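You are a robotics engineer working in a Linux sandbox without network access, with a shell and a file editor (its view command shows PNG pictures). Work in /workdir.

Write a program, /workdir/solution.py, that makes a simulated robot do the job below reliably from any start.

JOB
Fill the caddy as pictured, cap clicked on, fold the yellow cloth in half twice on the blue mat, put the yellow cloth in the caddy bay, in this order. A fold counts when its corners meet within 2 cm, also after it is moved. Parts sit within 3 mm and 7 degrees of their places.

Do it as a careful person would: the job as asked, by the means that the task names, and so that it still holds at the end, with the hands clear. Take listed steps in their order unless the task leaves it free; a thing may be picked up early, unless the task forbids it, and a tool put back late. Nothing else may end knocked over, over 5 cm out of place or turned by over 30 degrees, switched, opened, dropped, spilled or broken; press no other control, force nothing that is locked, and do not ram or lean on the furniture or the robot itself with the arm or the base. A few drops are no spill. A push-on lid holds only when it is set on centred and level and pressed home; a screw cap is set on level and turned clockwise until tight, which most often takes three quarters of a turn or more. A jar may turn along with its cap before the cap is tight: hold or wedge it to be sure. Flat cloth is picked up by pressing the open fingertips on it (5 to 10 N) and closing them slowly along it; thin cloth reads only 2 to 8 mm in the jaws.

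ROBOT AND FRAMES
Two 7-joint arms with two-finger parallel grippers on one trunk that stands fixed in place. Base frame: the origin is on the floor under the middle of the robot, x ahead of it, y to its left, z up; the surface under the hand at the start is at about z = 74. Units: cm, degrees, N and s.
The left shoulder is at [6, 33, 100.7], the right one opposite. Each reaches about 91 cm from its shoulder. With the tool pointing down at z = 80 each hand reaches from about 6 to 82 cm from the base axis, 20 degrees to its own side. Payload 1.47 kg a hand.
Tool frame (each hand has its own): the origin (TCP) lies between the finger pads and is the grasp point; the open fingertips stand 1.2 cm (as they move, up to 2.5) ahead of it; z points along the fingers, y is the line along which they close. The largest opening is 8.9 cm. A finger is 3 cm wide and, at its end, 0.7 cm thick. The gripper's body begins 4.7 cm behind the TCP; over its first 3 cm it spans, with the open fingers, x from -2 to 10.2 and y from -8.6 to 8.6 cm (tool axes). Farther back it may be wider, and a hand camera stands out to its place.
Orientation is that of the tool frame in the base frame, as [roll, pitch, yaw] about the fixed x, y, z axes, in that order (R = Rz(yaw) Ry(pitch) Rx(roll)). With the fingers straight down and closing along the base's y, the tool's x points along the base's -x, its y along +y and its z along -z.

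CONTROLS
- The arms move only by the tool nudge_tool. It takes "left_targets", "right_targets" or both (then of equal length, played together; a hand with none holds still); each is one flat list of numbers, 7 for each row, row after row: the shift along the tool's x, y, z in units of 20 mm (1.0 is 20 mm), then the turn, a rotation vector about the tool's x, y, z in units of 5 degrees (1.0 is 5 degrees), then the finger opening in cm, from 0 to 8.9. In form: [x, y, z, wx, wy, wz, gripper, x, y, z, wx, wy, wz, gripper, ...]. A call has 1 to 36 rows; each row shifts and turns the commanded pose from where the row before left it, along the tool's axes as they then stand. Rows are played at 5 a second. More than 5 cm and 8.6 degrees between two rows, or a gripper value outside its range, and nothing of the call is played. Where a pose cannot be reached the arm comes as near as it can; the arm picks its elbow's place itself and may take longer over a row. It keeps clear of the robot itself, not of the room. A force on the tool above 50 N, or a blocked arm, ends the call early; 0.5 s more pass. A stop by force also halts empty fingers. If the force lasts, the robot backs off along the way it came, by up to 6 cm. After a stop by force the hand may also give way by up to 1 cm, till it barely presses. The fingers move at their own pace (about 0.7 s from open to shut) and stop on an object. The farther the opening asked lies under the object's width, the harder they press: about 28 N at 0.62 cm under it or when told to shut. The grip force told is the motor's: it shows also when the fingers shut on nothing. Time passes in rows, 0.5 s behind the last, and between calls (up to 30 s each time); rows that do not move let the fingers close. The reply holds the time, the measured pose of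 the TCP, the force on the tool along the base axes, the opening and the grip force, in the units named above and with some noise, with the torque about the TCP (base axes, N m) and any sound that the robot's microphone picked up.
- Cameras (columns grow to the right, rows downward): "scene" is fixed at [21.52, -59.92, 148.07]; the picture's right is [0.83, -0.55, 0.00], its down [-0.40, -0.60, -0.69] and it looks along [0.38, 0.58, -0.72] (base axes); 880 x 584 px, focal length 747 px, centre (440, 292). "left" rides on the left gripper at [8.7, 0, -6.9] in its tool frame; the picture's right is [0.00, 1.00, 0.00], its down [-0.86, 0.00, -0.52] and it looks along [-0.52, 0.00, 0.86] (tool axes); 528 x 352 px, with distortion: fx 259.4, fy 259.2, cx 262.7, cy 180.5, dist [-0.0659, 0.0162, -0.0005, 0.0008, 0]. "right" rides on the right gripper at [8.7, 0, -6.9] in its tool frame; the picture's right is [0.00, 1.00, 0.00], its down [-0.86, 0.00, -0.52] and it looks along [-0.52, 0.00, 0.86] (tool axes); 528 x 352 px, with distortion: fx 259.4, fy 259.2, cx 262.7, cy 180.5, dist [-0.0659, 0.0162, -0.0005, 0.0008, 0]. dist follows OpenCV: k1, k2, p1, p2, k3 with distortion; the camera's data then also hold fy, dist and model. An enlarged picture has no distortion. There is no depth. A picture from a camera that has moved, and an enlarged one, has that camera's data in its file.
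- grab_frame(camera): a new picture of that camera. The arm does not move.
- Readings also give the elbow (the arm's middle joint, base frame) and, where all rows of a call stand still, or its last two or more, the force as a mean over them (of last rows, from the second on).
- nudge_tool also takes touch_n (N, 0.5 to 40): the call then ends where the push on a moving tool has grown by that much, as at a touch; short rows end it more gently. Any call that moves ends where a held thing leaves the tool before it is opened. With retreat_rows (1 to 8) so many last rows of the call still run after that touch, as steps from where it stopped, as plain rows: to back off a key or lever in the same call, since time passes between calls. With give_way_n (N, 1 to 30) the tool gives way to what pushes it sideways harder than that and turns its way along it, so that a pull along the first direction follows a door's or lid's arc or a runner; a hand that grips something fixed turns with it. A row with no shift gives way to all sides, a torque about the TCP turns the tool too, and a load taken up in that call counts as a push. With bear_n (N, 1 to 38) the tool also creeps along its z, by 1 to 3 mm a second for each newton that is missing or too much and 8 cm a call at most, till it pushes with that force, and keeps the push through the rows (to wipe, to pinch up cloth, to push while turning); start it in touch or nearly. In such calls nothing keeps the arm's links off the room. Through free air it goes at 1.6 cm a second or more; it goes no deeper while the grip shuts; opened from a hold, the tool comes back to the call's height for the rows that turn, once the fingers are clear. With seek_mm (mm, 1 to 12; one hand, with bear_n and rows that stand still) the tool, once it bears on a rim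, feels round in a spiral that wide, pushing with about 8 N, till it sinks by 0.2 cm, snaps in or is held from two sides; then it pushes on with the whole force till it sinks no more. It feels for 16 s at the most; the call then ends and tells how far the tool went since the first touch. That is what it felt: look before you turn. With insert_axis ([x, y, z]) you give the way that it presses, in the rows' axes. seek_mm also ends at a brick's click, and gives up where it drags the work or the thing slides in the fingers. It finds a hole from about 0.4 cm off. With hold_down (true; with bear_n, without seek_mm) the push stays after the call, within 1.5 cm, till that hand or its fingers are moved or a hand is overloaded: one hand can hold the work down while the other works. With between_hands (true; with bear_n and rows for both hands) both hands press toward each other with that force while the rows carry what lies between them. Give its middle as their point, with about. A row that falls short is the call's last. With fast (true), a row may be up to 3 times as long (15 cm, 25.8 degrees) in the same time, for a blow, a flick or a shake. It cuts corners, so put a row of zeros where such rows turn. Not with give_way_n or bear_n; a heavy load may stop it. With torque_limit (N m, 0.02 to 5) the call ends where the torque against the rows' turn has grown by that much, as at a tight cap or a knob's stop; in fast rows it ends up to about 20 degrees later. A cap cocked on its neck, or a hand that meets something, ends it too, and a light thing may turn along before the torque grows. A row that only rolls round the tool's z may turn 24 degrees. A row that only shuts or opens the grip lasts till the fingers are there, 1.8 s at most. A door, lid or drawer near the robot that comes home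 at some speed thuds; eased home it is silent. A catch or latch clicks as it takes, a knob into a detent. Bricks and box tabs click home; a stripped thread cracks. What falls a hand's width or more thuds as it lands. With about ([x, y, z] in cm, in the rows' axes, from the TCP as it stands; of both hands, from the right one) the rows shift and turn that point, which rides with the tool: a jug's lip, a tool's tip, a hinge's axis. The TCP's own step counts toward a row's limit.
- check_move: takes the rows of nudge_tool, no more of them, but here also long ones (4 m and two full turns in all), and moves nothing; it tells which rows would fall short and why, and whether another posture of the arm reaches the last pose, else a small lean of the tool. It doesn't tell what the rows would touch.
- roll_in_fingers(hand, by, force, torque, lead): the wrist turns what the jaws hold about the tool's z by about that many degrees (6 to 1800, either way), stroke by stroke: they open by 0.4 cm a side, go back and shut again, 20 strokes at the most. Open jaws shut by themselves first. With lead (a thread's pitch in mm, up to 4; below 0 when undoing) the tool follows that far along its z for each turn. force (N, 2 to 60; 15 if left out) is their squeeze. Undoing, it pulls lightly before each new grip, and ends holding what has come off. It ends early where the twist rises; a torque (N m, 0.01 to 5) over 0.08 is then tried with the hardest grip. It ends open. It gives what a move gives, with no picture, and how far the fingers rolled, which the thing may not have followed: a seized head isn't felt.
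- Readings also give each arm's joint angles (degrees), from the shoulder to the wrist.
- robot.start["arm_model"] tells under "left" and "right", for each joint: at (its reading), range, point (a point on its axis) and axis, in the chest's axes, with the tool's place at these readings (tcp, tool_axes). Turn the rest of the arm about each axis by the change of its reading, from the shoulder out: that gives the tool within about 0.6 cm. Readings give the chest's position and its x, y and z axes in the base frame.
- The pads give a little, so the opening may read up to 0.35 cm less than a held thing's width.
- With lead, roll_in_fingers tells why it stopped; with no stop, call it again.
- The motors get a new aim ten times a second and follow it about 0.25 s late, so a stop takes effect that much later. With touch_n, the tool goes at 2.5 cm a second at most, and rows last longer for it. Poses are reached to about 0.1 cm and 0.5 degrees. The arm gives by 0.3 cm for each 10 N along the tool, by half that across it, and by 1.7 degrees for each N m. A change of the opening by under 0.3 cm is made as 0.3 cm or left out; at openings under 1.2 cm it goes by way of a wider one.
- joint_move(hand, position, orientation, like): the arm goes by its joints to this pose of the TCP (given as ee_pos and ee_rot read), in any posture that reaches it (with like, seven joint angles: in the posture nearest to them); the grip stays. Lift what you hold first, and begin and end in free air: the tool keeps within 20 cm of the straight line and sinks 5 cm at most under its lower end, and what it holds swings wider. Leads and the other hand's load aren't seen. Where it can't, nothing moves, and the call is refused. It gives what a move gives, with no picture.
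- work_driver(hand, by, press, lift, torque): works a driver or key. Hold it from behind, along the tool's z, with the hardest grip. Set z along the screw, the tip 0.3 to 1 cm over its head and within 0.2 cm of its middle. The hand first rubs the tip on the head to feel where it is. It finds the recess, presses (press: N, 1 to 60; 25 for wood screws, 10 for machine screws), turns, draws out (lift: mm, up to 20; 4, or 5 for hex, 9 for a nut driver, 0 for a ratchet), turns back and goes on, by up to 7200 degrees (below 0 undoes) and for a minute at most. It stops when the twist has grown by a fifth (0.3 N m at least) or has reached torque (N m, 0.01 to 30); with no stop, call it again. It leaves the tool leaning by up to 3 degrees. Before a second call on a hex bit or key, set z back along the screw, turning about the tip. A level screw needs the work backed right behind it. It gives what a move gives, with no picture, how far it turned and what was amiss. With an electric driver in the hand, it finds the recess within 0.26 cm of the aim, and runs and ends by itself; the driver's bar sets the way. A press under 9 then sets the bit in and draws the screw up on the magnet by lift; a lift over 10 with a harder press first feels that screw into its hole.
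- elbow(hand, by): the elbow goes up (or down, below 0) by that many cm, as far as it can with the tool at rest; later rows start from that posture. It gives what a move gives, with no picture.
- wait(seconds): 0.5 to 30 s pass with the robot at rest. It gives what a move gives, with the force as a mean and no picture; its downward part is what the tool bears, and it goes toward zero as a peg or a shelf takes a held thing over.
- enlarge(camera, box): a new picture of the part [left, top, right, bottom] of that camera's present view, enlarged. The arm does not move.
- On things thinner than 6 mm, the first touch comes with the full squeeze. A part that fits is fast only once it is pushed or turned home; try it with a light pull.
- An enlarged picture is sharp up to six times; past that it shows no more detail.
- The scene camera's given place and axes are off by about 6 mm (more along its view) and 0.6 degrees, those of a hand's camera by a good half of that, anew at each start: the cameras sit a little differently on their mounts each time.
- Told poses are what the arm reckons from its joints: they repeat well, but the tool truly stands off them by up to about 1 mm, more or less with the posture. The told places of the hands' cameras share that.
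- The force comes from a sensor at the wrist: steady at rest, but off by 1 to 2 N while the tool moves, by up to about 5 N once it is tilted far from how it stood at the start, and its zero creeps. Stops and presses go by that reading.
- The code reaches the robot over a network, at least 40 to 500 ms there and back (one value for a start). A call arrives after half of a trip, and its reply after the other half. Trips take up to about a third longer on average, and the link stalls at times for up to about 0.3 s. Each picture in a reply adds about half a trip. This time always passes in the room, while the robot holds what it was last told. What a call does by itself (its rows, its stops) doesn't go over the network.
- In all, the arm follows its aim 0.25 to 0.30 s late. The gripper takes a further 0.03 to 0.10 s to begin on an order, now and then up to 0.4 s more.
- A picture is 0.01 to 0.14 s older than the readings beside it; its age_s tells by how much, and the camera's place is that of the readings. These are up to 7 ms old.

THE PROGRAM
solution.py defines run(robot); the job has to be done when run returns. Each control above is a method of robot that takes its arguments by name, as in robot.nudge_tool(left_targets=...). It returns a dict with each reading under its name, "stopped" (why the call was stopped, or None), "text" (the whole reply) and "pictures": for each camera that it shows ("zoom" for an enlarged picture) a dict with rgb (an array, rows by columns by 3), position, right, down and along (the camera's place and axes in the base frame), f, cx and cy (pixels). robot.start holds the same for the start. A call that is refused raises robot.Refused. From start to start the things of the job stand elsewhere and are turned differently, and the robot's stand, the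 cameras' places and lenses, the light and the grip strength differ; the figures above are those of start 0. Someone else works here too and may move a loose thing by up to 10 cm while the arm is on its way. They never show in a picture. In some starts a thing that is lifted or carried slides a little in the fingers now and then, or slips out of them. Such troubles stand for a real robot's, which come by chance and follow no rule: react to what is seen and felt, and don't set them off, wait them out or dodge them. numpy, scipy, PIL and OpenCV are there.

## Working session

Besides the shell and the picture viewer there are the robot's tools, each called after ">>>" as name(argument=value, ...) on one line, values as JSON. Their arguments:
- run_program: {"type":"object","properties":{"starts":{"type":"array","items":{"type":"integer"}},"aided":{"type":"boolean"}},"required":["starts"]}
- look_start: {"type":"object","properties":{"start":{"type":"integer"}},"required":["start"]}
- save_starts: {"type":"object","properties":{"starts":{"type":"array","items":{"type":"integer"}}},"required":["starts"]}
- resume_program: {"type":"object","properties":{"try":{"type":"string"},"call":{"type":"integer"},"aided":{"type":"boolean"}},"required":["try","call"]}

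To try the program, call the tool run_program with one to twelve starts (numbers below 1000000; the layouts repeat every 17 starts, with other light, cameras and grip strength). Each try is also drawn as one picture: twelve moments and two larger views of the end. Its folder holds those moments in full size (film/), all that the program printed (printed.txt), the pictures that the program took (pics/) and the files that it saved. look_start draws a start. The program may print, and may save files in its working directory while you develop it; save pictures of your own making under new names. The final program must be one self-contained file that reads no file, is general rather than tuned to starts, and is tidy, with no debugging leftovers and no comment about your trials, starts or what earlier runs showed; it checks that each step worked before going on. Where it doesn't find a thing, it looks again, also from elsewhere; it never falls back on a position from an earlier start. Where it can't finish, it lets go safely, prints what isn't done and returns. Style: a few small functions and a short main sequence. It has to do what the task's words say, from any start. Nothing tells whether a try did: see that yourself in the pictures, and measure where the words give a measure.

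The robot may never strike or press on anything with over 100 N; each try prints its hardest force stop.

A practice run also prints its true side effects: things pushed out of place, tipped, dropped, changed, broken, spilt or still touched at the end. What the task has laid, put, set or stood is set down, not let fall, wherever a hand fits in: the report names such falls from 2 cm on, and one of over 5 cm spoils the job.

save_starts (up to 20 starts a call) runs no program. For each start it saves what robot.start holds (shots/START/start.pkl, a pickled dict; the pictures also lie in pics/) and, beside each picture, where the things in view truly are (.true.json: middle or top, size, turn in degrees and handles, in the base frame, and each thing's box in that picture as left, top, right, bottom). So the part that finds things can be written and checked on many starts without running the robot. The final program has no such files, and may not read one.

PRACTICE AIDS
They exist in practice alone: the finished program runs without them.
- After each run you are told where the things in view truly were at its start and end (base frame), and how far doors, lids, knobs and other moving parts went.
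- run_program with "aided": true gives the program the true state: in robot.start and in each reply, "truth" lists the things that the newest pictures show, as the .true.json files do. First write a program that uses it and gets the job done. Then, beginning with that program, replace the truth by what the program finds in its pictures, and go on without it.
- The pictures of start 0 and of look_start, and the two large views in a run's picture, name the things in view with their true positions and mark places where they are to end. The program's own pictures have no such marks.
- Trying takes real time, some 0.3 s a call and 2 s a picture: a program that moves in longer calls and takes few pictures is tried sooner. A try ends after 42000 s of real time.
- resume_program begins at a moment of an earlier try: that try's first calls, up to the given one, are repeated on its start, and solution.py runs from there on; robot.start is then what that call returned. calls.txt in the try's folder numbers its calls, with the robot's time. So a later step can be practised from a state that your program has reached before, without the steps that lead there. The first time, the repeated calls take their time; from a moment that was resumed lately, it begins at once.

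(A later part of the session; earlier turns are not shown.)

```bash
cd /workdir; cat src/c_fill.py
```

```text
# ---------------------------------------------------------------- filling the caddy

Grasp = namedtuple("Grasp", "score point yaw lean opening")


class Bench:
    """What is known of the things on the table."""

    VIEWS = ((-3, -24, 0), (6, -30, 25), (-7, -28, -50), (-5, -12, 60), (8, -12, 0), (-6, -42, 20), (-4, 5, 0))

    def __init__(self, arms):
        self.arms, self.loose, self.seated = arms, {}, []
        shots = [Shot(arms.robot.start["pictures"][hand], np.zeros(6)) for hand in HANDS]
        for hand in HANDS:
            arms.unwind(hand, PARK[hand], 0)
        self.mat = self._find_mat(shots)
        self._find_caddy()
        self.edge = find_edge(arms.look_at("right", self.mat - (13, 12), 32), self.mat)

    def _find_mat(self, shots):
        for xy in ((58, 15), (45, 15), (68, 10)):
            if find_mat(shots) is None:
                shots.append(self.arms.look_at("left", np.array(xy)))
        self.arms.park("left")
        if find_mat(shots) is None:
            raise Stuck("the mat was not found")
        return find_mat(shots)

    def _view(self, x, y, yaw):
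        return self.arms.look_at("right", np.array([self.mat[0] + x, y]), yaw=yaw)

    def _find_caddy(self):
        """Finds the caddy, the parts around it and, from three sides of it, how the right camera truly sits and sees white."""
        for views in (self.VIEWS[:3], self.VIEWS[3:], self.VIEWS):
            wide = [self._view(*view) for view in views]
            rough = match_caddy(wide, (self.mat[0], -20), 28, np.arange(-180, 180, 3.0))
            middle = on_caddy([0, 4, RIM_TOP], rough)[:2]
            near = [self.arms.look_at("right", middle, 32, yaw) for yaw in (-70, 15, 100)]
            rough = match_caddy(near, rough, 12, rough[2] + np.arange(-30, 31, 2.0))
            values, share = fit_caddy(wide + near, rough, np.zeros(6))
            print("CAL", values, share)
            if share > 0.55:
                self.arms.mount["right"], self.caddy = values[5:], values[:5]
                white = np.median([shot.colour(on_caddy(grid((0, BAY), 6, 1, FLOOR), self.caddy)) for shot in near], (0, 1, 2))
                for shot in wide + near:
                    shot.cast = self.arms.cast["right"] = white / white.mean()
                for part in (*SOCKETED, CAP):
                    self.note(part, [match_part([shot], part, self.places(self.caddy, 42), UP) for shot in wide + near])
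                return
        raise Stuck("the caddy was not found")

    def note(self, part, sightings):
        """Keeps the best of these sightings of the part; False if none is good enough."""
        best = best_of(sightings)
        print("  note", part.name, np.array([s.score for s in sightings]), best.foot, best.axis, truth(self.arms, part.name))
        if best.score > LIKELY:
            self.loose[part.name] = best
        return best.score > LIKELY

    def follow(self, shot):
        """Keeps up with the caddy, which someone may have moved; False if the picture doesn't show it."""
        caddy = follow_caddy(shot, self.caddy)
        self.caddy = self.caddy if caddy is None else caddy
        return caddy is not None

    def places(self, near, half, step=0.3):
        """Places around this one where a loose part may be: not at the leaflet, the phones or a filled socket."""
        feet = grid(near, half, step, TABLE).reshape(-1, 3)
        x, y = (feet[:, :2] - self.mat).T
        feet[(abs(x) < MAT_HALF[0]) & (abs(y) < MAT_HALF[1]), 2] = MAT_TOP
        feet[(abs(seen_from(self.caddy, feet)) < RIM).all(1), 2] = FLOOR
        free = (x > -21.5) & ((x < 19) | (y < -23)) & ((x < RACK[0]) | (y > RACK[1]))
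        for part in self.seated:
            free &= length(feet - socket_of(part, self.caddy)) > part.radius + 1
        return feet[free]

    def survey(self, wanted, first):
        """Looks over the table from one place after another till the wanted part is surely seen."""
        sightings = []
        for view in np.roll(self.VIEWS, -first, 0):
            shot = self._view(*view)
            self.follow(shot)
            places = self.places(self.caddy, 42)
            found = {part.name: match_part([shot], part, places, UP) for part in (*SOCKETED, CAP) if part not in self.seated}
            self.loose.update({name: sighting for name, sighting in found.items() if sighting.score > SURE})
            sightings.append(found[wanted.name])
            if sightings[-1].score <= SURE:
                sightings.append(find_lying([shot], wanted, places))
            if best_of(sightings).score > SURE:
                break
        if not self.note(wanted, sightings):
            raise Stuck(f"the {wanted.name} was not found")

    def obstacles(self, *but):
        """Points on what stands about, carried on downward, since the hand comes from above."""
        tops = list(on_caddy(CADDY_POINTS[CADDY_POINTS[:, 2] == RIM_TOP], self.caddy))
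        for part in (*SOCKETED, CAP):
            if part not in but and (part in self.seated or part.name in self.loose):
                _, foot, axis = (0, seat_of(part, self.caddy), UP) if part in self.seated else self.loose[part.name]
                tops += [foot + axis * height + at(n * part.radius, (axis[2] == 0) * part.radius)
                         for n in heading(np.arange(0, 360, 30)) for height in (1, part.height / 2, part.height)]
        tops += [at(self.mat + (20 + 0.35 * z, y), TABLE + z) for y in range(-24, 25, 2) for z in range(2, 27, 2)]
        tops += [at(self.mat + RACK + step * way, TABLE + 6) for step in range(20) for way in (AHEAD, -LEFT)]
        tops = np.concatenate([np.array(tops) - UP * drop for drop in (0, 1.5, 3, 4.5, 6)])
        return tops[tops[:, 2] > TABLE]

    def free_spots(self, part, points):
        """Places to set the part down, each with a small score for room and nearness; the cap can't be seen on the blue mat."""
        spots = self.places(self.mat + (8, -26), 21, 3.5)
        return [(min(length(points - spot).min(), 10) / 20 - length(spot - SHOULDER["right"]) / 200, spot)
                for spot in spots if spot[2] <= (TABLE if part is CAP else MAT_TOP) and length(points - spot).min() > 4]


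def seat_of(part, caddy):
    """Where the part's foot belongs."""
    return socket_of(part, caddy) + UP * (8.3 if part is CAP else 0)


def clearance(points, position, axes, opening):
    """The least distance from the hand to the points; below 0, how deep one of them lies in it."""
    local = (points - position) @ axes
    local[:, 1] = abs(local[:, 1])
    pad, tip = opening / 2, fingertip(opening)
    boxes = np.array([[(-1.5, pad - 0.3, tip - 1.5), (1.5, pad + 0.8, tip)],
                      [(-1.5, pad - 0.3, tip - 3.8), (1.5, pad + 1.5, tip - 1.5)],
                      [(-1.9, -9, -4.7), (1.9, pad + 3.6, tip - 3.8)],
                      [(-2.2, -9, -9), (10.5, max(pad + 4.2, 6.5), -4.7)],
                      [(-7, -9, -30), (11, 7, -9)]])
    gaps = np.maximum(boxes[:, :1] - local, local - boxes[:, 1:])
    return (length(np.maximum(gaps, 0)) + np.minimum(gaps.max(-1), 0)).min()


def tilted(yaw, tilt):
    return tool_axes(yaw, heading(yaw) * tilt)


def rate_grasp(points, point, yaw, tilt, opening):
    """The right hand's grasp with a score: above 0 if it is in reach and has room, the higher the easier it is."""
    outward = angle(point - SHOULDER["right"])
    turn, lean, axes = wrap(yaw - outward), heading(yaw) * tilt, tilted(yaw, tilt)
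    wrist = point - WRIST_BACK * axes[:, 2] - SHOULDER["right"]
    usable = abs(turn) < 155 and length(wrist[:2]) > 20 and reaches("right", at(point, CARRY), lean)
    room = min(clearance(points, point, axes, opening), 1.2) if usable else -9
    awkward = abs(turn - 30) / 600 + abs(tilt) / 120
    return Grasp(room - abs(room) * awkward, point, outward + turn, lean, opening)


def roomiest_grasp(points, point, tilt, opening):
    return best_of(rate_grasp(points, point, yaw, tilt, opening) for yaw in range(0, 360, 10))


def plan_grasps(bench, part):
    """How to hold the standing part where it is and in its seat; tilt and height are the same for both."""
    foot, seat = bench.loose[part.name].foot, seat_of(part, bench.caddy)
    around, beside = bench.obstacles(part), bench.obstacles(part, SPRAY if part is CAP else part)
    for room in (WIDE, SNUG):
        plans = [(roomiest_grasp(around, foot + UP * hold, tilt, 2 * part.radius + room),
                  roomiest_grasp(beside, seat + UP * hold, tilt, 2 * part.radius + SNUG), hold)
                 for hold in part.holds for tilt in range(0, 46, 5)]
        pick, place, hold = max(plans, key=lambda plan: min(plan[0].score, plan[1].score) - plan[2] / 30)
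        print("PLAN", part.name, pick, place, hold)
        if pick.score > (0 if room == WIDE else -0.4) and place.score > -0.7:
            return pick, place, hold
    raise Stuck(f"there is no room for the hand at the {part.name}")


def look_down(arms, xy, yaw, z=TABLE + 15):
    """A slanting picture of what is under the right hand's fingers."""
    lean = lean_to_reach("right", at(xy, z))
    arms.go("right", dict(p=at(xy - lean * 0.12, z), yaw=yaw, lean=lean, grip=OPEN))
    return arms.look("right")


def locate(bench, part):
    """Looks at the loose part closely from two sides; False if it isn't there."""
    _, foot, axis = bench.loose[part.name]
    middle = foot + axis * part.height / 2
    outward = angle(middle - SHOULDER["right"])
    shots = [look_down(bench.arms, middle[:2], outward + turn) for turn in (-45, 45)]
    found = bench.note(part, [match_part(shots, part, bench.places(middle, 2.4), UP), find_lying(shots, part, bench.places(middle, 7))])
    if found and part is CAP:
        tell_cap_ends(bench, shots[1])
    return found


def tell_cap_ends(bench, shot):
    """Looks at the cap's upper or far end: if that is dark, it is the open one, the cap's foot."""
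    score, foot, axis = bench.loose[CAP.name]
    middle, half = foot + axis * CAP.height / 2, CAP.height / 2
    if axis[2] == 0:
        axis = axis * np.sign(axis @ (middle - SHOULDER["right"]))
        shot = look_down(bench.arms, middle[:2], angle(axis))
    facing = part_frames(shot, middle[None], axis[None])[0, 0]
    end, side = shot.colour(middle + np.array([axis * half + UP * 0.3, facing * CAP.radius])).sum(1)
    print("ENDS", end, side, axis)
    axis = -axis if end < 0.65 * side else axis
    bench.loose[CAP.name] = Sighting(score, middle - axis * half, axis)


def holds(arms, part):
    return abs(arms.width("right") - 2 * part.radius + 0.25) < 0.5


def over(grasp, z):
    return dict(p=at(grasp.point, z), yaw=grasp.yaw, lean=grasp.lean)


def let_go(arms, opening):
    arms.go("right", dict(z=arms.position("right")[2] + 0.05), dict(grip=opening), {}, arms.above("right", CARRY), step=3)


def take(arms, part, grasp):
    """Comes down on the part from above, grips it and lifts it."""
    arms.go("right", dict(over(grasp, TABLE + 16), grip=grasp.opening), dict(z=max(grasp.point[2] + 3, TABLE + part.height + 3.5)))
    if not arms.go("right", dict(p=grasp.point), step=1.5, touch_n=4):
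        raise Upset("the hand met something")
    arms.go("right", dict(p=grasp.point), dict(grip=2 * part.radius - 1))
    print("  held", arms.width("right"), arms.position("right") - grasp.point, arms.force("right"))
    if not holds(arms, part):
        raise Upset("the part is not in the fingers")
    arms.go("right", dict(z=CARRY), step=3)


def set_down(arms, grasp):
    """Brings the hand over the grasp's place, lowers the part till it bears and lets it go."""
    arms.go("right", dict(z=CARRY), over(grasp, CARRY), dict(z=grasp.point[2] + 2.5), step=3)
    arms.go("right", dict(z=grasp.point[2] - 0.6), step=0.6, touch_n=3)
    print("  set down", arms.position("right") - grasp.point, arms.width("right"))
    let_go(arms, grasp.opening)


def grasp_lying(points, part, foot, axis, tilts=range(0, 41, 10), ways=(1, -1)):
    """The best grasp across the lying part, with the fingertips close over what it lies on."""
    grasps = []
    for way, tilt, share in product(ways, tilts, (0.55, 0.75, 0.35) if part.height > 5 else (0.6,)):
        axes = tilted(angle(axis * way), tilt)
        tip = foot + axis * max(part.height * share, 1.8) + UP * (0.25 + 1.5 * abs(axes[2, 0]) - part.radius)
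        grasps.append(rate_grasp(points, tip - axes[:, 2] * fingertip(2 * part.radius), angle(axis * way), tilt, 2 * part.radius + 1))
    return best_of(grasps)


def plan_pick_up(points, part, foot, axis):
    """A grasp of the fallen part, and by how much the hand can then tilt it toward upright."""
    if axis[2] < 0:
        tip = foot + UP * (max(part.height / 2, 1.8) - part.height)
        return best_of(rate_grasp(points, tip + at(heading(yaw) * (part.radius - 1), 0) - tilted(yaw, 60)[:, 2] * fingertip(2 * part.radius),
                                  yaw, 60, 2 * part.radius + 1) for yaw in range(0, 360, 10)), -90
    raising = grasp_lying(points, part, foot, axis, [-30], [1])
    return (raising, 90) if raising.score > 0.1 else (grasp_lying(points, part, foot, axis), 0)


def turn_over(bench, part):
    """Sets a fallen part down a quarter turn nearer to upright or, if there is no room for that, where there is."""
    points, (_, foot, axis) = bench.obstacles(part), bench.loose[part.name]
    pick, turn = plan_pick_up(points, part, foot, axis)
    if pick.score <= 0 and turn == 0:
        return roll_out(bench, part)
    tilt, plans = pick.lean @ heading(pick.yaw) + turn, [(0, None)]
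    for (bonus, spot), yaw in product(bench.free_spots(part, points), range(0, 360, 20)):
        swing = tilted(yaw, tilt) @ tool_axes(pick.yaw, pick.lean).T
        new_foot = spot if turn > 0 else spot + UP * part.radius - swing @ axis * part.height / 2
        place = rate_grasp(points, new_foot + swing @ (pick.point - foot), yaw, tilt, pick.opening)
        score = min(pick.score, place.score)
        if score > 0 and turn <= 0:
            score = min(place.score, grasp_lying(points, part, new_foot, swing @ axis, [-30], [1]).score - 0.3)
        if score > 0:
            plans.append((1 + score + bonus, place))
    place = max(plans, key=lambda plan: plan[0])[1]
    print("STAND", part.name, turn, pick, place)
    if place is None:
        raise Stuck(f"the fallen {part.name} can't be stood up")
    take(bench.arms, part, pick)
    set_down(bench.arms, place)
    bench.arms.unwind("right", PARK["right"], 0)


def roll_out(bench, part):
    """Rolls a lying part that is too close to something toward its freer side, under the shut fingertips."""
    arms, points, (_, foot, axis) = bench.arms, bench.obstacles(part), bench.loose[part.name]
    aside = max((np.cross(UP, axis * way) for way in (1, -1)), key=lambda side: grasp_lying(points, part, foot + 2 * side, axis).score)
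    tip = foot + UP * part.radius + aside * max(1.7 - part.radius, 0)
    press = best_of(rate_grasp(points, tip + axis * part.height * share - tilted(yaw, tilt)[:, 2] * fingertip(0), yaw, tilt, 0)
                    for yaw, tilt, share in product(angle(aside) + np.array([0, 180]), (0, 10, 20), (0.5, 0.3, 0.7)))
    print("ROLL", part.name, aside, press)
    if press.score < -0.3:
        raise Stuck(f"the fallen {part.name} is out of reach")
    arms.go("right", dict(over(press, TABLE + 16), grip=0), dict(z=press.point[2] + 2))
    arms.go("right", dict(z=press.point[2] - 0.6), step=0.5, touch_n=2)
    arms.go("right", dict(p=arms.position("right") + aside * 1.6 * part.radius - UP * 0.1), step=0.5)
    arms.rise("right")


def lower_into_seat(bench, part, grasp, hold):
    """Brings the held part over its seat and down; True if it went in."""
    arms = bench.arms
    for back in (0, 10, 0, 16):
        seat = seat_of(part, bench.caddy)
        lookout = seat[:2] + unit(bench.caddy[:2] - seat[:2]) * back
        arms.go("right", dict(z=CARRY), dict(over(grasp, CARRY), xy=lookout), step=3)
        seen = bench.follow(arms.look("right"))
        print("OVER", seen, bench.caddy, truth(arms, "white caddy"), truth(arms, part.name), arms.position("right"))
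        if not holds(arms, part):
            raise Upset("the part is not in the fingers")
        if not seen or length(seat_of(part, bench.caddy) - seat) > 1:
            continue
        goal = seat_of(part, bench.caddy) + UP * hold
        arms.go("right", dict(xy=goal[:2]), dict(p=goal + UP * 3.6), step=3)
        arms.go("right", dict(p=goal - UP * 0.6), step=0.6, touch_n=6)
        print("  down", arms.position("right") - goal, arms.force("right"), arms.reply["stopped"] is not None)
        if arms.position("right")[2] > goal[2] + 0.6:
            arms.go("right", {}, {}, bear_n=8, seek_mm=4, insert_axis=[float(v) for v in -tool_axes(grasp.yaw, grasp.lean)[2]])
            print("  seek", arms.position("right") - goal, arms.reply["stopped"], arms.reply["time"])
        if arms.position("right")[2] < goal[2] + (0.6 if part is CAP else 1.2):
            return True
    return False


def push_till_click(arms, force):
    for _ in range(2):
        if not arms.clicked and arms.force("right")[2] < 0.8 * force:
            arms.go("right", dict(z=arms.state("right")[2] - 0.05 * force), step=0.25, touch_n=force)
            print("  press", arms.position("right"), arms.force("right"), arms.clicked, truth(arms, "cap"))


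def press_cap(bench):
    """Pushes the cap home with the shut fingertips on its top."""
    arms, top = bench.arms, seat_of(CAP, bench.caddy) + UP * CAP.height
    points = bench.obstacles(CAP, SPRAY)
    grasp = best_of(roomiest_grasp(points, top + UP * 2.4, tilt, 0) for tilt in range(0, 46, 5))
    axes = tool_axes(grasp.yaw, grasp.lean)
    point = top - axes[:, 2] * fingertip(0) + axes[:, 0] * 1.3 * (length(grasp.lean) > 0)
    arms.go("right", dict(over(grasp, CARRY + 1), xy=point[:2], grip=0.6), dict(z=point[2] + 2))
    arms.go("right", dict(z=point[2] - 0.5), step=0.6, touch_n=4)
    push_till_click(arms, 40)
    arms.rise("right")


def is_seated(bench, part):
    """Whether a slanting look from one side or another shows the part upright in its seat."""
    outward = angle(seat_of(part, bench.caddy) - SHOULDER["right"])
    for turn in (70, -70, 0, 140):
        shot = look_down(bench.arms, seat_of(part, bench.caddy)[:2] + heading(outward + turn) * 3, outward + turn, CARRY + 1)
        bench.follow(shot)
        seat = seat_of(part, bench.caddy)
        score, foot, _ = match_part([shot], part, grid(seat, 1.2, 0.3, seat[2]), UP, hidden=0 if part is CAP else 2.2)
        print("SEATED", part.name, round(score, 2), foot - seat, seat, truth(bench.arms, part.name), bench.arms.reply["time"])
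        if score > LIKELY - 0.1 and length(foot - seat) < 0.8:
            return True
    return False


def carry_to_seat(bench, part):
    """Takes the standing part to its seat, or, if it won't go in, back to where it stood."""
    arms = bench.arms
    pick, place, hold = plan_grasps(bench, part)
    try:
        take(arms, part, pick)
        if lower_into_seat(bench, part, place, hold):
            if part is CAP:
                push_till_click(arms, 28)
            return let_go(arms, place.opening)
    except Upset:
        if not holds(arms, part):
            raise
    set_down(arms, pick)


def recover(arms, part):
    """After an upset: lowers what the right hand still holds till it bears, lets go and straightens the arm."""
    if holds(arms, part):
        arms.go("right", dict(z=TABLE + 1), step=1.5, touch_n=3)
    let_go(arms, max(2 * part.radius + 1, arms.grip["right"]))
    arms.unwind("right", PARK["right"], 0)


def put_in_caddy(bench, part):
    bench.arms.clicked = False
    for attempt in range(10):
        try:
            bench.survey(part, attempt)
            if not locate(bench, part):
                continue
            if bench.loose[part.name].axis[2] < 1:
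                turn_over(bench, part)
                continue
            carry_to_seat(bench, part)
        except Upset as upset:
            print("UPSET", upset, bench.arms.position("right"), truth(bench.arms, part.name))
            recover(bench.arms, part)
        if is_seated(bench, part):
            return bench.seated.append(part)
    raise Stuck(f"the {part.name} is not in its place")


def fill_caddy(bench):
    for part in (*SOCKETED, CAP):
        put_in_caddy(bench, part)
    for _ in range(2):
        if not bench.arms.clicked:
            press_cap(bench)
    if not bench.arms.clicked:
        raise Stuck("the cap did not click on")
```

```bash
cd /workdir; for f in dev/x.sh dev/dbg.py dev/x0.py dev/v.py dev/m1.py dev/m3.py dev/m4.py dev/dry.py dev/mock.py dev/pairs3.py dev/f2.py dev/seq.py dev/vis.py; do echo "=== $f"; cat $f; done
```

```text
=== dev/x.sh
#!/bin/bash
cd /workdir; cat src/[a-y]_*.py dev/dbg.py dev/x0.py "${@/#/dev/}" > solution.py; python3 -m py_compile solution.py
=== dev/dbg.py

import builtins, time
np.set_printoptions(precision=2, suppress=True, linewidth=250, legacy='1.25')
def print(*a,**k):
    with open('log.txt','a') as f: builtins.print(*a,file=f,**k)
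_TRUTH={}
def _spy(robot):
    class R:
        start=robot.start; Refused=robot.Refused
        def __getattr__(s,n):
            def f(**k):
                r=getattr(robot,n)(**k)
                for t in r.get('truth') or []: _TRUTH[t['name']]=t
                if r.get('stopped') and 'as much as was asked' not in r['stopped']: print('   !!',r['time'],r['stopped'][:110])
                for l in r.get('text','').split('\n'):
                    if l.startswith('heard') or 'out of reach' in l or 'short' in l: print('   !!',r.get('time'),l[:150])
                return r
            return f
    for t in robot.start.get('truth') or []: _TRUTH[t['name']]=t
    return R()
def truth(arms,name):
    for n,t in _TRUTH.items():
        if name in n: return [t.get('centre') or t.get('top'),t.get('yaw'),t.get('tilt')]
def own(arms):
    t=_TRUTH.get('yellow cloth')
    if not t: return ''
    c=np.array(t['own_corners']); d=c[:,None]-c
    return '|'+' '.join('%.1f,%.1f,%.1f'%(p[0],p[1],p[2]-74) for p in c)+'| gap %.1f/%.1f'%(length(d[...,:2]).max(),length(d).max())
PARAM={}
=== dev/x0.py
def C(): return np.array(_TRUTH['yellow cloth']['own_corners'])
def W(arms,hands=HANDS): return ' '.join('%s w%.2f f%.0f Fz%.0f'%(h[0],arms.width(h),arms.reply[h+'_finger_force'],arms.force(h)[2]) for h in hands)
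def strip():
    "left end, right end of the free edge; unit left; unit ahead"
    c=C()[:,:2]; o=np.argsort(c[:,1]); r,l=c[o[:2]].mean(0),c[o[2:]].mean(0); e=unit(l-r); return l,r,e,-across(e)
def tipat(q,z,yaw,lean,w=3):
    axes=tool_axes(yaw,lean); return at(q,z+1.5*abs(axes[2,0]))-axes[:,2]*fingertip(w)
def stamp(arms,s=''): print('##',s,'sim',arms.reply['time'],time.strftime('%H:%M:%S'))
def zoom(arms,h,box=(174,190,354,310)): arms.robot.enlarge(camera=h,box=list(box))
=== dev/v.py
VAR={k:dict(zoom=1,rounds=7,lax=1) for k in range(17)}
for k,off,h,sb in ((0,1.5,5,2.5),(1,0,5,1),(2,2.5,5,2.5),(3,1.5,7,2.5),(5,0,7,3.5),(7,2.5,7,1),(8,1.5,4,2.5),(9,1.5,5,3.5),(14,1.5,10,1),(16,1.5,5,2.5)): VAR[k].update(off=off,h=h,setback=sb)
for k in (4,11): VAR[k].update(two=1,h=8)
=== dev/m1.py
def run(robot):
    arms=Arms(_spy(robot))
    try:
        bench=Bench(arms); print('MAT',bench.mat,truth(arms,'blue mat'),truth(arms,'white caddy'))
        fill_caddy(bench)
        print('DONE')
    except (Stuck,Upset,robot.Refused) as e: print('END',repr(e))
=== dev/m3.py
MATS={(55,13,56,-10):0,(50,8,52,-12):1,(60,8,72,-27):2,(45,13,48,-19):3,(60,8,64,-29):4,(60,18,65,-13):5,(60,8,67,-20):6,(55,13,58,-24):7,(70,3,74,-17):8,(50,13,54,-9):9,(55,18,60,-13):10,(70,3,75,-28):11,(60,8,63,-15):12,(60,8,66,-17):13,(70,13,75,-18):14,(60,13,66,-15):15,(60,18,67,-6):16}
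def layout(bench): return MATS[min(MATS,key=lambda k:length(np.array(k)-np.r_[bench.mat,bench.caddy[:2]]))]
def run(robot):
    arms=Arms(_spy(robot)); stamp(arms); bench=Bench(arms); k=layout(bench); PARAM.update(VAR.get(k,{})); print('LAYOUT',k,PARAM,'edge',bench.edge); bench.loose={}
    try:
        c=fold_cloth(bench)
        if not c.is_rectangle((13,17),(25,32),0.85): return
        near=fold_again(bench,c); c=see_cloth(bench,near,distance=34,z=MAT_TOP+0.4)
        if not c.is_rectangle((12,19),(12,18.5),0.7): return
        near=turn_open_side(bench,c); c=see_cloth(bench,near,distance=34,z=MAT_TOP+0.4)
        lay_in_bay(bench,c)
    except (Upset,Stuck) as e: print('END',e); let_cloth_go(arms); return
    see_cloth(bench,on_caddy([0,BAY,FLOOR],bench.caddy)[:2],distance=32,z=FLOOR+0.4)
=== dev/m4.py
def run(robot):
    arms=Arms(_spy(robot)); global lower_into_seat
    real=lower_into_seat; done=set()
    bench=Bench(arms); print('MAT',bench.mat,truth(arms,'blue mat'),truth(arms,'white caddy'))
    rng=np.random.default_rng(int(abs(bench.caddy[0])*1000))
    def dropper(bench,part,grasp,hold):
        if part.name in done: return real(bench,part,grasp,hold)
        done.add(part.name); s=arms.state('right'); f=rng.uniform(0,0.9); g=np.r_[at(seat_of(part,bench.caddy),CARRY),grasp.yaw,grasp.lean]
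        w=lambda f,**k: dict(p=(s[:6]+(g-s[:6])*f)[:3],yaw=(s[:6]+(g-s[:6])*f)[3],lean=(s[:6]+(g-s[:6])*f)[4:6],**k)
        print('DROP',part.name,round(f,2))
        arms.go('right',w(max(f-0.15,0)),w(min(f+0.3,1),grip=2*part.radius+2),{},{},step=3); raise Upset('dropped')
    lower_into_seat=dropper
    for part in (*SOCKETED,CAP):
        try: put_in_caddy(bench,part); print('OK',part.name)
        except (Stuck,Upset,robot.Refused) as e:
            print('END',part.name,repr(e),truth(arms,part.name))
            if part is SPRAY: return
    if part in bench.seated and not arms.clicked: press_cap(bench); print('CLICKED',arms.clicked)
=== dev/dry.py
import sys,os; sys.path.insert(0,'/workdir/dev'); from mock import *; from vis import truth as T
os.chdir('/workdir/tmp'); src=open('/workdir/solution.py').read().replace("with open('log.txt','a') as f: builtins.print(*a,file=f,**k)","pass")
g={}; exec(compile(src,'/workdir/solution.py','exec'),g)
import json
def T(k):
    o={}
    for f in glob.glob(f'/workdir/shots/{k}/pics/*.true.json'):
        for t in json.load(open(f))['things']: o[t['name']]=t
    return o
def rect(c,d,w):
    o=g['Cloth'].__new__(g['Cloth']); P=np.array([(-d,-w),(d,-w),(d,w),(-d,w),(-d,-w)])/2+c
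    o.ring=np.concatenate([np.linspace(a,b,int(np.linalg.norm(b-a)*10),endpoint=False) for a,b in zip(P,P[1:])]); o.middle=np.array(c,float); o.ahead=np.array([1.,0]); o.depth=d; o.width=w; return o
for k in range(17):
    t=T(k); m=Mock('034',0); arms=g['Arms'](m); b=g['Bench'].__new__(g['Bench']); b.arms=arms
    b.mat=np.array(t['blue mat']['top'][:2]); c=t['white caddy']; b.caddy=np.r_[c['centre'][:2],c['yaw'],0,0]; b.seated=list(g['SOCKETED']); b.loose={}; b.edge=b.mat[0]-20.5
    
    for h in g['HANDS']: arms.unwind(h,g['PARK'][h],0)
    w=g['work_place'](b); print('layout',k)
    g['fold_once'](b,rect(w+(14,14.75),28,29.5)); arms.park('left')
    
    n=g['fold_again'](b,rect((b.edge+16.5,max(w[1],0)+8.4),29.6,14.7)); arms.park('right')
    n=g['turn_open_side'](b,rect(n,14.7,15))
    g['lay_in_bay'](b,rect(n,14.7,15)); print('   t',round(m.t), arms.state('right')[3:6].round(), 'caddy',c['yaw']); g['PARAM'].clear()
    for h in g['HANDS']: arms.park(h)
    print('  side spread'); g['spread'](b,rect(w+(14,14.75),28,22),90)
=== dev/mock.py
import sys,pickle,glob,re,os; sys.path.insert(0,'/workdir/dev'); import numpy as np
from scipy.spatial.transform import Rotation as R
from vis import loadpic
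class Mock:
    "integrates rows; gives back the saved pictures of a run, in order"
    class Refused(Exception): pass
    def __init__(s,run,k,held=0.9):
        s.start=pickle.load(open(f'/workdir/shots/{k}/start.pkl','rb')); s.r={a:b for a,b in s.start.items() if a!='pictures'}; s.held=held
        s.pics=[f[:-4] for f in sorted(glob.glob(f'/workdir/runs/{run}_start{k}/pics/*.png')) if '/000_' not in f and ('left' in f or 'right' in f)]; s.t=0; s.n=0
    def out(s,**k): s.n+=1; return {**s.r,'stopped':None,'text':'','time':round(s.t,1),**k}
    def nudge_tool(s,**k):
        for h in ('left','right'):
            if not k.get(h+"_targets"): continue
            rows=k[h+"_targets"]
            rows=np.reshape(rows,(-1,7)); assert len(rows)<=36
            p=np.array(s.r[h+'_ee_pos'],float); M=R.from_euler('xyz',s.r[h+'_ee_rot'],degrees=True)
            for w in rows:
                assert np.linalg.norm(w[:3])*2<=5 and np.linalg.norm(w[3:6])*5<=8.6 and 0<=w[6]<=8.9,w
                p=p+M.apply(w[:3]*2); M=M*R.from_rotvec(w[3:6]*5,degrees=True)
                d=np.linalg.norm(p-24*M.as_matrix()[:,2]-(6,33 if h=='left' else -33,100.7))
                if d>69.5: print('   REACH',h,p.round(1),round(d,1))
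            sh=33 if h=='left' else -33; j=list(s.r[h+'_joint angles']); old=R.from_euler('xyz',s.r[h+'_ee_rot'],degrees=True); sg=1 if h=='left' else -1
            j[6]+=sg*(-rows[:,5].sum()*5-np.degrees(np.arctan2(p[1]-sh,p[0]-6)-np.arctan2(s.r[h+'_ee_pos'][1]-sh,s.r[h+'_ee_pos'][0]-6)))
            if abs(j[6])>170: print('   WRIST',h,j[6])
            s.r[h+'_joint angles']=j; s.r[h+'_ee_pos']=p; s.r[h+'_ee_rot']=M.as_euler('xyz',degrees=True); s.r[h+'_gripper_width']=max(rows[-1,6],s.held)
        s.t+=len(rows)*0.2+0.9
        return s.out()
    def joint_move(s,hand,position,orientation,like):
        s.r[hand+'_ee_pos']=position; s.r[hand+'_ee_rot']=orientation; s.r[hand+'_joint angles']=like; return s.out()
    def grab_frame(s,camera):
        if camera=='scene': return s.out()
        return s.out(pictures={camera:loadpic(s.pics.pop(0) if len(s.pics)>1 else s.pics[0])})
    def __getattr__(s,n): return lambda **k: s.out()
if __name__=='__main__':
    os.chdir('/workdir/tmp'); src=open('/workdir/solution.py').read().replace("with open('log.txt','a') as f: builtins.print(*a,file=f,**k)","builtins.print(*a,**k)")
    g={}; exec(compile(src,'/workdir/solution.py','exec'),g); g['run'](Mock(sys.argv[1],int(sys.argv[2])))
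=== dev/pairs3.py
import sys,pickle; sys.path.insert(0,'/workdir/dev')
from vis import *
g={'PARAM':{}}
exec(open('/workdir/src/a_core.py').read()+open('/workdir/src/b_find.py').read(),g); globals().update(g)
np.set_printoptions(precision=2,suppress=True,linewidth=200)
D=pickle.load(open('/workdir/tmp/data2.pkl','rb')); print(D[5].keys(), D[5]['n'])
X=[];Y=[];G=[];I=[]
for k,d in enumerate(D):
    c=Cloth.__new__(Cloth); c.__dict__=d['cloth']
    if np.linalg.norm(c.middle-d['mid'])>1 or d['n']==0 or c.area<230 or (c.fullness>0.93 and c.area<480): continue
    idx=np.arange(len(c.ring))
    b=(angle((c.walk(idx,-2.5)-c.ring).T)-angle((c.walk(idx,2.5)-c.ring).T))%360
    cand=np.flatnonzero((b==minimum_filter1d(b,25,mode='wrap'))&(b<140))
    for i in cand:
      for j in cand:
        p=(j-i)%len(idx)*0.1; dd=length(c.ring[j]-c.ring[i])
        if i==j or p>len(idx)*0.05+3 or dd<16 or dd>32: continue
        di=length(d['c'][:,:2]-c.ring[i]); dj=length(d['c'][:,:2]-c.ring[j])
        ok=max(di.min(),dj.min())<1.6 and (di.argmin()-dj.argmin())%2==1
        face=angle(c.ring[j]-c.ring[i])-90
        seg=np.roll(c.ring,-i,0)[:(j-i)%len(idx)]; off=(seg-c.ring[i])@heading(face)
        q=np.abs(b[[i,j]]-95)
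        X.append([1,np.maximum(q-10,0).sum()/20,max(29-dd,0)/5,max(dd-30.3,0),(p-dd)/5,off.max()/3,-off.min()/3,(d['n']==1)*np.cos(np.radians(face+60)),(d['n']>1)*np.cos(np.radians(face-180)),(d['n']>1)*np.cos(np.radians(2*face)),c.area/800]); Y.append(ok); G.append(k); I.append((d['n'],c.area,face,dd))
X,Y,G,I=map(np.array,(X,Y,G,I)); from scipy.optimize import minimize
for cols in (range(11),[0,1,2,3,4,7,8,9,10],[0,1,2,3,4,7,8,10],[0,1,2,3,4,10]):
    Z=X[:,cols]; w=minimize(lambda w:np.logaddexp(0,-(2*Y-1)*(Z@w)).sum()+0.1*w@w,np.zeros(Z.shape[1])).x; print(w)
    for name,sel in (('drag',I[:,0]==1),('heap',(I[:,0]>1)&(I[:,1]<560)),('flat',(I[:,0]>1)&(I[:,1]>=560))):
        r=[(Y[G==k][(Z@w)[G==k].argmax()],Y[G==k].any()) for k in np.unique(G[sel])]; print('  ',name,len(r),np.mean(r,0))
=== dev/f2.py
import re,sys,glob,numpy as np
np.set_printoptions(precision=1,suppress=True,linewidth=220)
def own(l):
    m=re.search(r'\|([^|]*)\| gap',l); return np.array([p.split(',') for p in m.group(1).split()],float)
for d in sorted(glob.glob(f'/workdir/runs/{sys.argv[1]}_start*'),key=lambda d:int(d.split('start')[1])):
    L=open(d+'/log.txt').read().split('\n'); edge=float(re.search(r'edge (\S+)','\n'.join(L)).group(1))
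    i=[n for n,l in enumerate(L) if l.startswith('EDGE')]
    if not i: continue
    i=i[0]; c=own(L[i]); o=np.argsort(c[:,0]); near,far=o[:2],o[2:]
    near=near[np.argsort(c[near,1])]
    print(d[-7:],'edge %.1f tilt'%edge,re.search(r'\} (\d+) ',L[i]).group(1),'y',re.findall(r'y=(\S+?)\d{3,},',L[i]))
    for l in L[i:i+9]:
        if '| gap' in l and not l.startswith('SLIDE'):
            c=own(l); st=re.search(r'array\(\[([^\]]*)\]',l); w=re.search(r' w(\d\.\d+) f\d+ Fz(\S+)',l)
            print('   %-7s'%l.split()[0],'near',' '.join('%.1f,%.1f,%.1f'%tuple(p-(edge,0,0)) for p in c[near]),'far',' '.join('%.1f,%.1f'%tuple((p-(edge,0,0))[:2]) for p in c[far]),w.groups() if w else '', (np.array(st.group(1).split(','),float)-(edge,0,74,0,0,0))[[0,2,4]] if st and 'placed' in l else '')
        if l.startswith('  SEE'): break
=== dev/seq.py
import sys,glob,re; sys.path.insert(0,'/workdir'); sys.path.insert(0,'/workdir/dev')
from vis import *
from montage import montage
# usage: seq.py run starts first cols px [half] [montage cols]: top views of the cloth pictures (first<0: from the end)
run=sys.argv[1]; cols=int(sys.argv[4]); first=int(sys.argv[3]); px=int(sys.argv[5]); half=float(sys.argv[6]) if len(sys.argv)>6 else 19; ims=[];lab=[]
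for s in sys.argv[2].split(','):
    d=f'/workdir/runs/{run}_start{s}'; fs=[f for f in sorted(glob.glob(d+'/pics/*.png')) if '/000_' not in f and f.endswith(('left.png','right.png'))]
    log=open(d+'/log.txt').read(); see=re.findall(r'SEE \[\s*(\S+)\s+(\S+?)\s*\]',log)
    ids=re.findall(r'SEE .* #(\d+)',log)
    row=list(zip([fs[int(i)] for i in ids] if ids else fs[7:],see))[first:][:cols]
    for f,c in row: ims.append(topview(loadpic(f[:-4]),np.array(c,float),half,74.2,px/half/2)[:px,:px,::-1].copy()); lab.append(s+':'+f.split('/')[-1][:3])
    if len(sys.argv)<=7:
        for _ in range(cols-len(row)): ims.append(ims[-1]*0); lab.append('')
montage(ims,int(sys.argv[7]) if len(sys.argv)>7 else cols,'/workdir/tmp/m.png',1,lab)
=== dev/vis.py
import cv2, numpy as np, pickle, json
def loadpic(path):
    p=json.load(open(path+'.json')); p={k:(np.array(v) if isinstance(v,list) else v) for k,v in p.items()}
    p['rgb']=cv2.imread(path+'.png')[...,::-1].copy(); return p
def project(pic,P):
    P=np.asarray(P,float); d=P-pic['position']
    z=d@pic['along']; x=d@pic['right']/z; y=d@pic['down']/z
    if 'dist' in pic:
        k1,k2,p1,p2,k3=pic['dist']; r2=x*x+y*y; g=1+k1*r2+k2*r2*r2+k3*r2**3
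        x,y=x*g+2*p1*x*y+p2*(r2+2*x*x), y*g+p1*(r2+2*y*y)+2*p2*x*y
    return np.stack([pic['cx']+pic['f']*x,pic['cy']+pic.get('fy',pic['f'])*y],-1)
def topview(pic,c,half,z,res):
    "far (+x) is up, +y is left"
    n=int(2*half*res); a=half-(np.arange(n)+0.5)/res
    X,Y=np.meshgrid(c[0]+a,c[1]+a,indexing='ij')
    uv=project(pic,np.stack([X,Y,np.full_like(X,z)],-1)).astype(np.float32)
    return cv2.remap(pic['rgb'],uv[...,0],uv[...,1],cv2.INTER_LINEAR)
def truth(i):
    T={}
    for c in ['scene','left','right']:
        for t in json.load(open(f'/workdir/shots/{i}/pics/000_{c}.true.json'))['things']: T[t['name']]=t
    return T
```

```bash
cd /workdir; ls runs | tail -40; cat runs/041_start0/log.txt | cut -c1-330
```

```text
041_start5
041_start7
041_start8
041_start9
042_start17
042_start18
042_start20
042_start21
042_start22
042_start23
042_start24
042_start26
042_start27
042_start28
042_start30
042_start31
043_start11
043_start12
043_start15
043_start16
043_start22
043_start24
043_start26
043_start28
043_start3
043_start30
043_start31
043_start8
044_start17
044_start18
044_start19
044_start20
044_start21
044_start23
044_start25
044_start27
044_start29
044_start33
044_start5
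044_start7
##  sim 0.0 21:41:24
CAL [55.74 -9.9   7.56  0.09  0.71  0.29 -0.19 -0.06 -0.08  0.06 -0.03] 0.9106425702811246
  note putty pot [1.3  1.28 1.29 1.29 1.24 1.11] [ 38.61 -13.18  74.  ] [[38.6, -13.2, 76.1], -60.0, 0]
  note swab tube [1.12 1.08 1.15 0.   0.87 1.1 ] [ 66.55 -30.14  74.  ] [[66.6, -30.2, 78.0], 61.0, 0]
  note dust brush [1.28 1.28 1.28 1.28 1.08 1.05] [ 41.31 -20.86  74.  ] [[41.4, -20.9, 78.4], -99.0, 0]
  note screen spray [1.04 1.04 1.23 0.   1.24 1.25] [ 50.01 -31.72  74.  ] [[49.9, -32.0, 79.3], -61.0, 0]
  note spray cap [1.29 1.27 1.29 0.92 1.3  0.84] [ 43.79 -30.26  74.  ] [[43.7, -30.2, 75.4], -171.0, 0]
LAYOUT 0 {'zoom': 1, 'rounds': 7, 'lax': 1, 'off': 1.5, 'h': 5, 'setback': 2.5} edge 34.72499999999997
  park right [1.5, -21.6, 10.5, 126.0, 4.2, 75.1, 10.0] 38.6
  SEE [60.03 35.11] area 203 w 18.58 d 18.11 full 0.603 turn -34.2 |63.3,43.2,0.1 55.2,40.1,0.1 53.0,28.9,0.2 70.9,39.2,0.1| gap 20.7/20.7 40.4 21:43
DRAG [56.23 29.94] -37.56819460101173 [36.12  6.74]
  park left [7.7, -35.0, -23.9, 133.1, -13.7, 80.1, -9.7] 52.9
  SEE [44.85 19.02] area 301 w 28.32 d 18.03 full 0.589 turn -20.0 |47.6,33.1,0.4 41.4,31.7,0.2 39.1,5.5,0.2 55.6,21.4,0.3| gap 28.9/28.9 58.0 21:44
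SPREAD -60 (Pinch(spot=array([52.84, 21.93]), yaw=56.3428438759466, lean=array([0., 0.])), Pinch(spot=array([41.05,  8.77]), yaw=15.044469070822345, lean=array([0., 0.]))) (90, 90) 17.661594716888917
  pinched l w0.29 f8 Fz9 r w1.12 f28 Fz8 [array([56.2 ,  0.22, -0.03]), array([15.4 ,  0.22, -0.04])] |47.3,33.4,0.2 41.3,31.4,0.2 40.6,5.1,0.2 54.7,22.2,0.2| gap 29.1/29.1
  freed l w0.29 f8 Fz0 r w1.09 f28 Fz-0
  taut 18.499999999999996 |42.0,34.1,3.5 36.9,10.2,1.0 41.7,15.7,22.9 40.6,32.1,28.1| gap 24.4/35.0
  park left [-27.7, -31.2, 2.6, 133.4, 1.5, 78.1, -26.2] 86.8
  SEE [49.06 19.84] area 758 w 28.69 d 29.16 full 0.907 turn -9.8 |36.9,36.8,0.1 33.1,8.0,-0.7 60.3,11.6,0.4 64.8,31.2,0.2| gap 39.3/39.3 91.5 21:49
SPREAD 180 (Pinch(spot=array([39.36, 34.8 ]), yaw=81.36135856860531, lean=array([0., 0.])), Pinch(spot=array([36.49,  8.7 ]), yaw=90.52877708150449, lean=array([0., 0.]))) (90, 90) 26.25551242491928
  pinched l w0.32 f5 Fz14 r w0.24 f28 Fz9 [array([81.4,  0. , -0. ]), array([90.5,  0.5, -0.1])] |38.5,36.7,0.1 34.5,8.8,1.4 58.0,10.0,0.4 64.3,30.4,0.3| gap 36.8/36.8
  freed l w0.29 f4 Fz-0 r w0.24 f28 Fz-0
  taut 26.079999999999995 |37.9,36.4,27.3 36.8,8.4,27.1 36.5,6.1,5.5 38.3,33.3,3.3| gap 30.3/37.4
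  park left [-41.5, -33.2, 13.4, 134.3, 7.5, 77.9, -31.6] 121.7
  SEE [51.19 20.04] area 707 w 30.11 d 26.53 full 0.885 turn 4.2 |61.3,35.6,1.8 58.7,7.2,0.4 39.1,4.2,1.1 37.1,33.2,0.2| gap 38.5/38.5 126.4 21:52
SPREAD 180 (Pinch(spot=array([40.02, 32.14]), yaw=91.86828873504277, lean=array([0., 0.])), Pinch(spot=array([41.65,  5.43]), yaw=94.07187344032873, lean=array([0., 0.]))) (90, 90) 26.76175362200271
  pinched l w0.29 f8 Fz6 r w0.29 f5 Fz7 [array([91.8 ,  0.11, -0.2 ]), array([94.3,  0. ,  0. ])] |59.5,35.9,0.8 57.6,7.2,0.5 40.7,4.5,0.2 38.8,33.1,0.2| gap 36.6/36.6
  freed l w0.29 f9 Fz-0 r w0.29 f5 Fz-0
  taut 26.580000000000002 |40.7,36.8,3.3 40.0,8.0,3.6 38.4,6.9,27.2 38.7,36.5,27.0| gap 30.0/38.3
  park left [-58.5, -36.5, 25.9, 133.7, 15.4, 80.1, -39.9] 157.0
  SEE [51.09 21.97] area 718 w 29.80 d 24.98 full 0.965 turn -0.9 |38.6,37.2,0.1 38.4,8.1,0.4 59.5,7.4,0.4 59.6,36.1,0.3| gap 36.4/36.4 163.5 21:56
FOLD1 {'left': Pinch(spot=array([53.27, 35.  ]), yaw=88.38002039616393, lean=array([0., 0.])), 'right': Pinch(spot=array([53.15,  9.01]), yaw=86.41962541971726, lean=array([0., 0.]))}
  park right [14.3, -21.2, -0.3, 126.2, 0.2, 74.8, 13.9] 166.6
  pinched l w0.29 f5 Fz8 r w0.29 f8 Fz8 [array([88.1,  0.1, -0.1]), array([86.2 ,  0.09, -0.11])] |40.6,37.5,0.1 40.2,8.0,0.4 58.3,7.5,0.4 58.1,36.2,0.3| gap 34.8/34.8
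  freed l w0.29 f5 Fz-0 r w0.29 f8 Fz-0
  hangs |66.2,4.2,1.2 37.2,6.0,1.4 36.4,5.3,1.4 65.3,3.8,1.3| gap 29.8/29.8 [5.7, 43.0, 31.4, 70.2, -22.0, 72.7, 36.5] [44.0, 8.6, 6.2, 116.3, -1.1, 55.2, 50.3]
  brush |66.4,6.6,0.2 37.2,6.7,0.3 36.5,5.9,0.2 65.5,6.2,0.3| gap 29.9/29.9
  laid l w0.29 f6 Fz0 r w0.29 f8 Fz0 [array([64.62, 22.63, 77.43,  0.1 ,  0.  , -0.  ]), array([37.93, 22.51, 77.49, -0.1 ,  0.1 , -0.1 ])] |66.5,9.6,0.2 37.0,9.8,0.2 36.4,9.4,0.3 65.7,9.5,0.4| gap 30.1/30.1
  park left [-40.5, -32.8, 12.3, 134.0, 7.2, 78.1, -31.6] 197.3
  SEE [51.08 16.69] area 426 w 14.61 d 30.01 full 0.973 turn 0.4 |66.3,9.7,0.2 36.9,9.7,0.2 36.3,9.4,0.2 65.5,9.6,0.4| gap 30.0/30.0 200.6 21:59
  park right [31.7, -22.2, -15.0, 126.2, -5.4, 75.2, 19.1] 203.6
SLIDE [51.08 16.69] ((array([46.79, 16.69]), 0),) [51.07 16.65 76.21 90.1   0.1   0.  ] |66.3,9.7,0.2 36.9,9.7,0.2 36.3,9.4,0.3 65.5,9.6,0.5| gap 30.0/30.0
  park left [-31.5, -32.0, 5.8, 133.8, 3.1, 78.1, -27.1] 215.5
  SEE [47.74 16.66] area 401 w 14.73 d 28.64 full 0.951 turn 0.6 |62.3,9.7,0.2 33.2,9.7,-0.8 32.7,9.3,-1.0 61.5,9.6,0.4| gap 29.6/29.6 219.1 22:00
EDGE {'right': Grip(y=15.193798065185547, yaw=90, splay=0)} 45 |62.3,9.7,0.2 33.2,9.7,-0.8 32.7,9.3,-1.0 61.5,9.6,0.4| gap 29.6/29.6
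  under [array([1.6, 1. , 2.7])] |62.3,9.7,0.2 33.0,9.8,0.7 32.3,9.6,1.2 61.5,9.6,0.4| gap 30.0/30.0
  gripped r w0.29 f28 Fz3 |62.3,9.7,0.2 33.2,9.8,1.5 32.6,9.6,2.2 61.5,9.6,0.4| gap 29.7/29.8
  freed r w0.29 f28 Fz2 |62.3,9.7,0.2 34.2,10.7,3.7 34.5,9.6,5.4 61.5,9.6,0.4| gap 28.1/28.3
  placed r w0.29 f29 Fz-0 [array([46.72, 15.23, 81.41, 90.1 ,  0.1 ,  0.1 ])] |62.3,9.7,0.2 45.9,9.9,6.6 47.0,9.6,7.4 61.5,9.6,0.4| gap 16.4/17.6
  placed r w0.29 f28 Fz-0 [array([53.69, 15.16, 81.42, 90.  ,  1.1 , -0.3 ])] |62.3,9.7,0.2 52.5,10.0,6.6 53.8,9.5,7.5 61.5,9.7,0.5| gap 9.8/11.7
  placed r w0.29 f28 Fz3 [array([59.98, 15.31, 77.78, 89.89, 15.8 ,  0.07])] |63.4,9.4,0.3 60.1,10.1,3.2 61.0,9.8,4.2 62.7,9.4,0.6| gap 3.4/4.6
  SEE [57.78 16.18] area 222 w 14.87 d 15.99 full 0.932 turn -2.4 |63.4,9.2,0.2 63.8,9.1,0.7 65.5,9.1,0.5 62.7,9.1,0.4| gap 2.8/2.8 248.9 22:03
  park right [22.7, -21.2, -7.6, 126.0, -2.5, 74.9, 15.9] 252.1
SLIDE [57.78 16.18] ((array([46.72, 18.18]), 0), (array([46.72, 18.18]), -90)) [57.82 16.05 76.38 87.7   0.09 -0.2 ] |63.5,9.2,0.2 63.8,9.1,0.8 65.5,9.1,0.4 62.7,9.1,0.4| gap 2.8/2.8
  park left [-49.2, -33.6, 19.3, 133.3, 10.8, 79.1, -35.2] 267.9
  SEE [47.06 18.18] area 223 w 15.90 d 14.84 full 0.947 turn 1.3 |40.2,12.0,0.2 40.1,11.8,0.8 40.2,10.0,0.6 40.1,12.7,0.4| gap 2.7/2.7 273.9 22:05
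  park right [21.4, -21.0, -6.1, 125.6, -2.2, 75.4, 16.2] 277.8
SLIDE [47.06 18.18] ((array([38.89, 18.18]), 0),) [47.11 18.24 76.36 91.4   0.   -0.1 ] |40.2,12.0,0.2 40.1,11.8,0.8 40.2,10.0,0.6 40.1,12.7,0.4| gap 2.7/2.7
  park left [-12.0, -31.8, -9.4, 133.4, -4.9, 78.2, -19.2] 290.5
  SEE [39.05 18.07] area 213 w 15.97 d 14.81 full 0.899 turn 1.1 |32.9,12.0,-1.8 32.3,11.8,-1.0 32.4,10.0,-1.1 32.8,12.8,-1.7| gap 2.8/2.9 293.1 22:06
EDGE {'right': Grip(y=15.683517456054688, yaw=90, splay=0)} 45 |32.9,12.0,-1.8 32.3,11.8,-1.0 32.4,10.0,-1.1 32.8,12.8,-1.7| gap 2.8/2.9
  under [array([1.2, 1.3, 2.9])] |33.1,12.3,2.3 32.7,11.9,3.7 33.1,10.1,3.2 33.0,12.9,2.4| gap 2.8/2.9
  gripped r w1.31 f28 Fz3 |33.1,12.3,2.4 32.8,11.8,3.7 33.0,10.1,3.1 32.9,12.9,2.5| gap 2.8/2.9
  freed r w1.31 f28 Fz3 |35.0,12.4,5.6 34.8,11.9,6.7 35.0,10.2,6.3 34.8,13.0,5.7| gap 2.8/2.9
  hanging r w1.12 f26 Fz-0 |41.2,12.4,29.6 41.5,11.9,31.2 41.3,10.1,30.4 41.1,12.8,30.3| gap 2.7/2.7
  over r w0.48 f8 Fz-0 [ 61.43 -10.18  93.1  -82.2    0.13  -0.18] |61.4,-6.8,18.5 59.5,-6.3,19.8 58.6,-5.0,18.9 60.6,-7.2,19.0| gap 3.3/3.4
  laid r w0.45 f28 Fz4 [ 49.37 -11.76  78.13 -82.44  21.81   2.9 ] |49.3,-8.4,3.9 46.8,-8.6,4.0 45.9,-7.9,2.8 48.4,-8.9,4.0| gap 3.4/3.6
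  SEE [ 51.53 -13.45] area 179 w 14.83 d 16.42 full 0.736 turn 2.9 |47.1,-8.3,2.0 44.5,-8.3,3.9 45.3,-6.5,3.1 46.4,-8.8,2.9| gap 2.6/3.2 330.7 22:11
```

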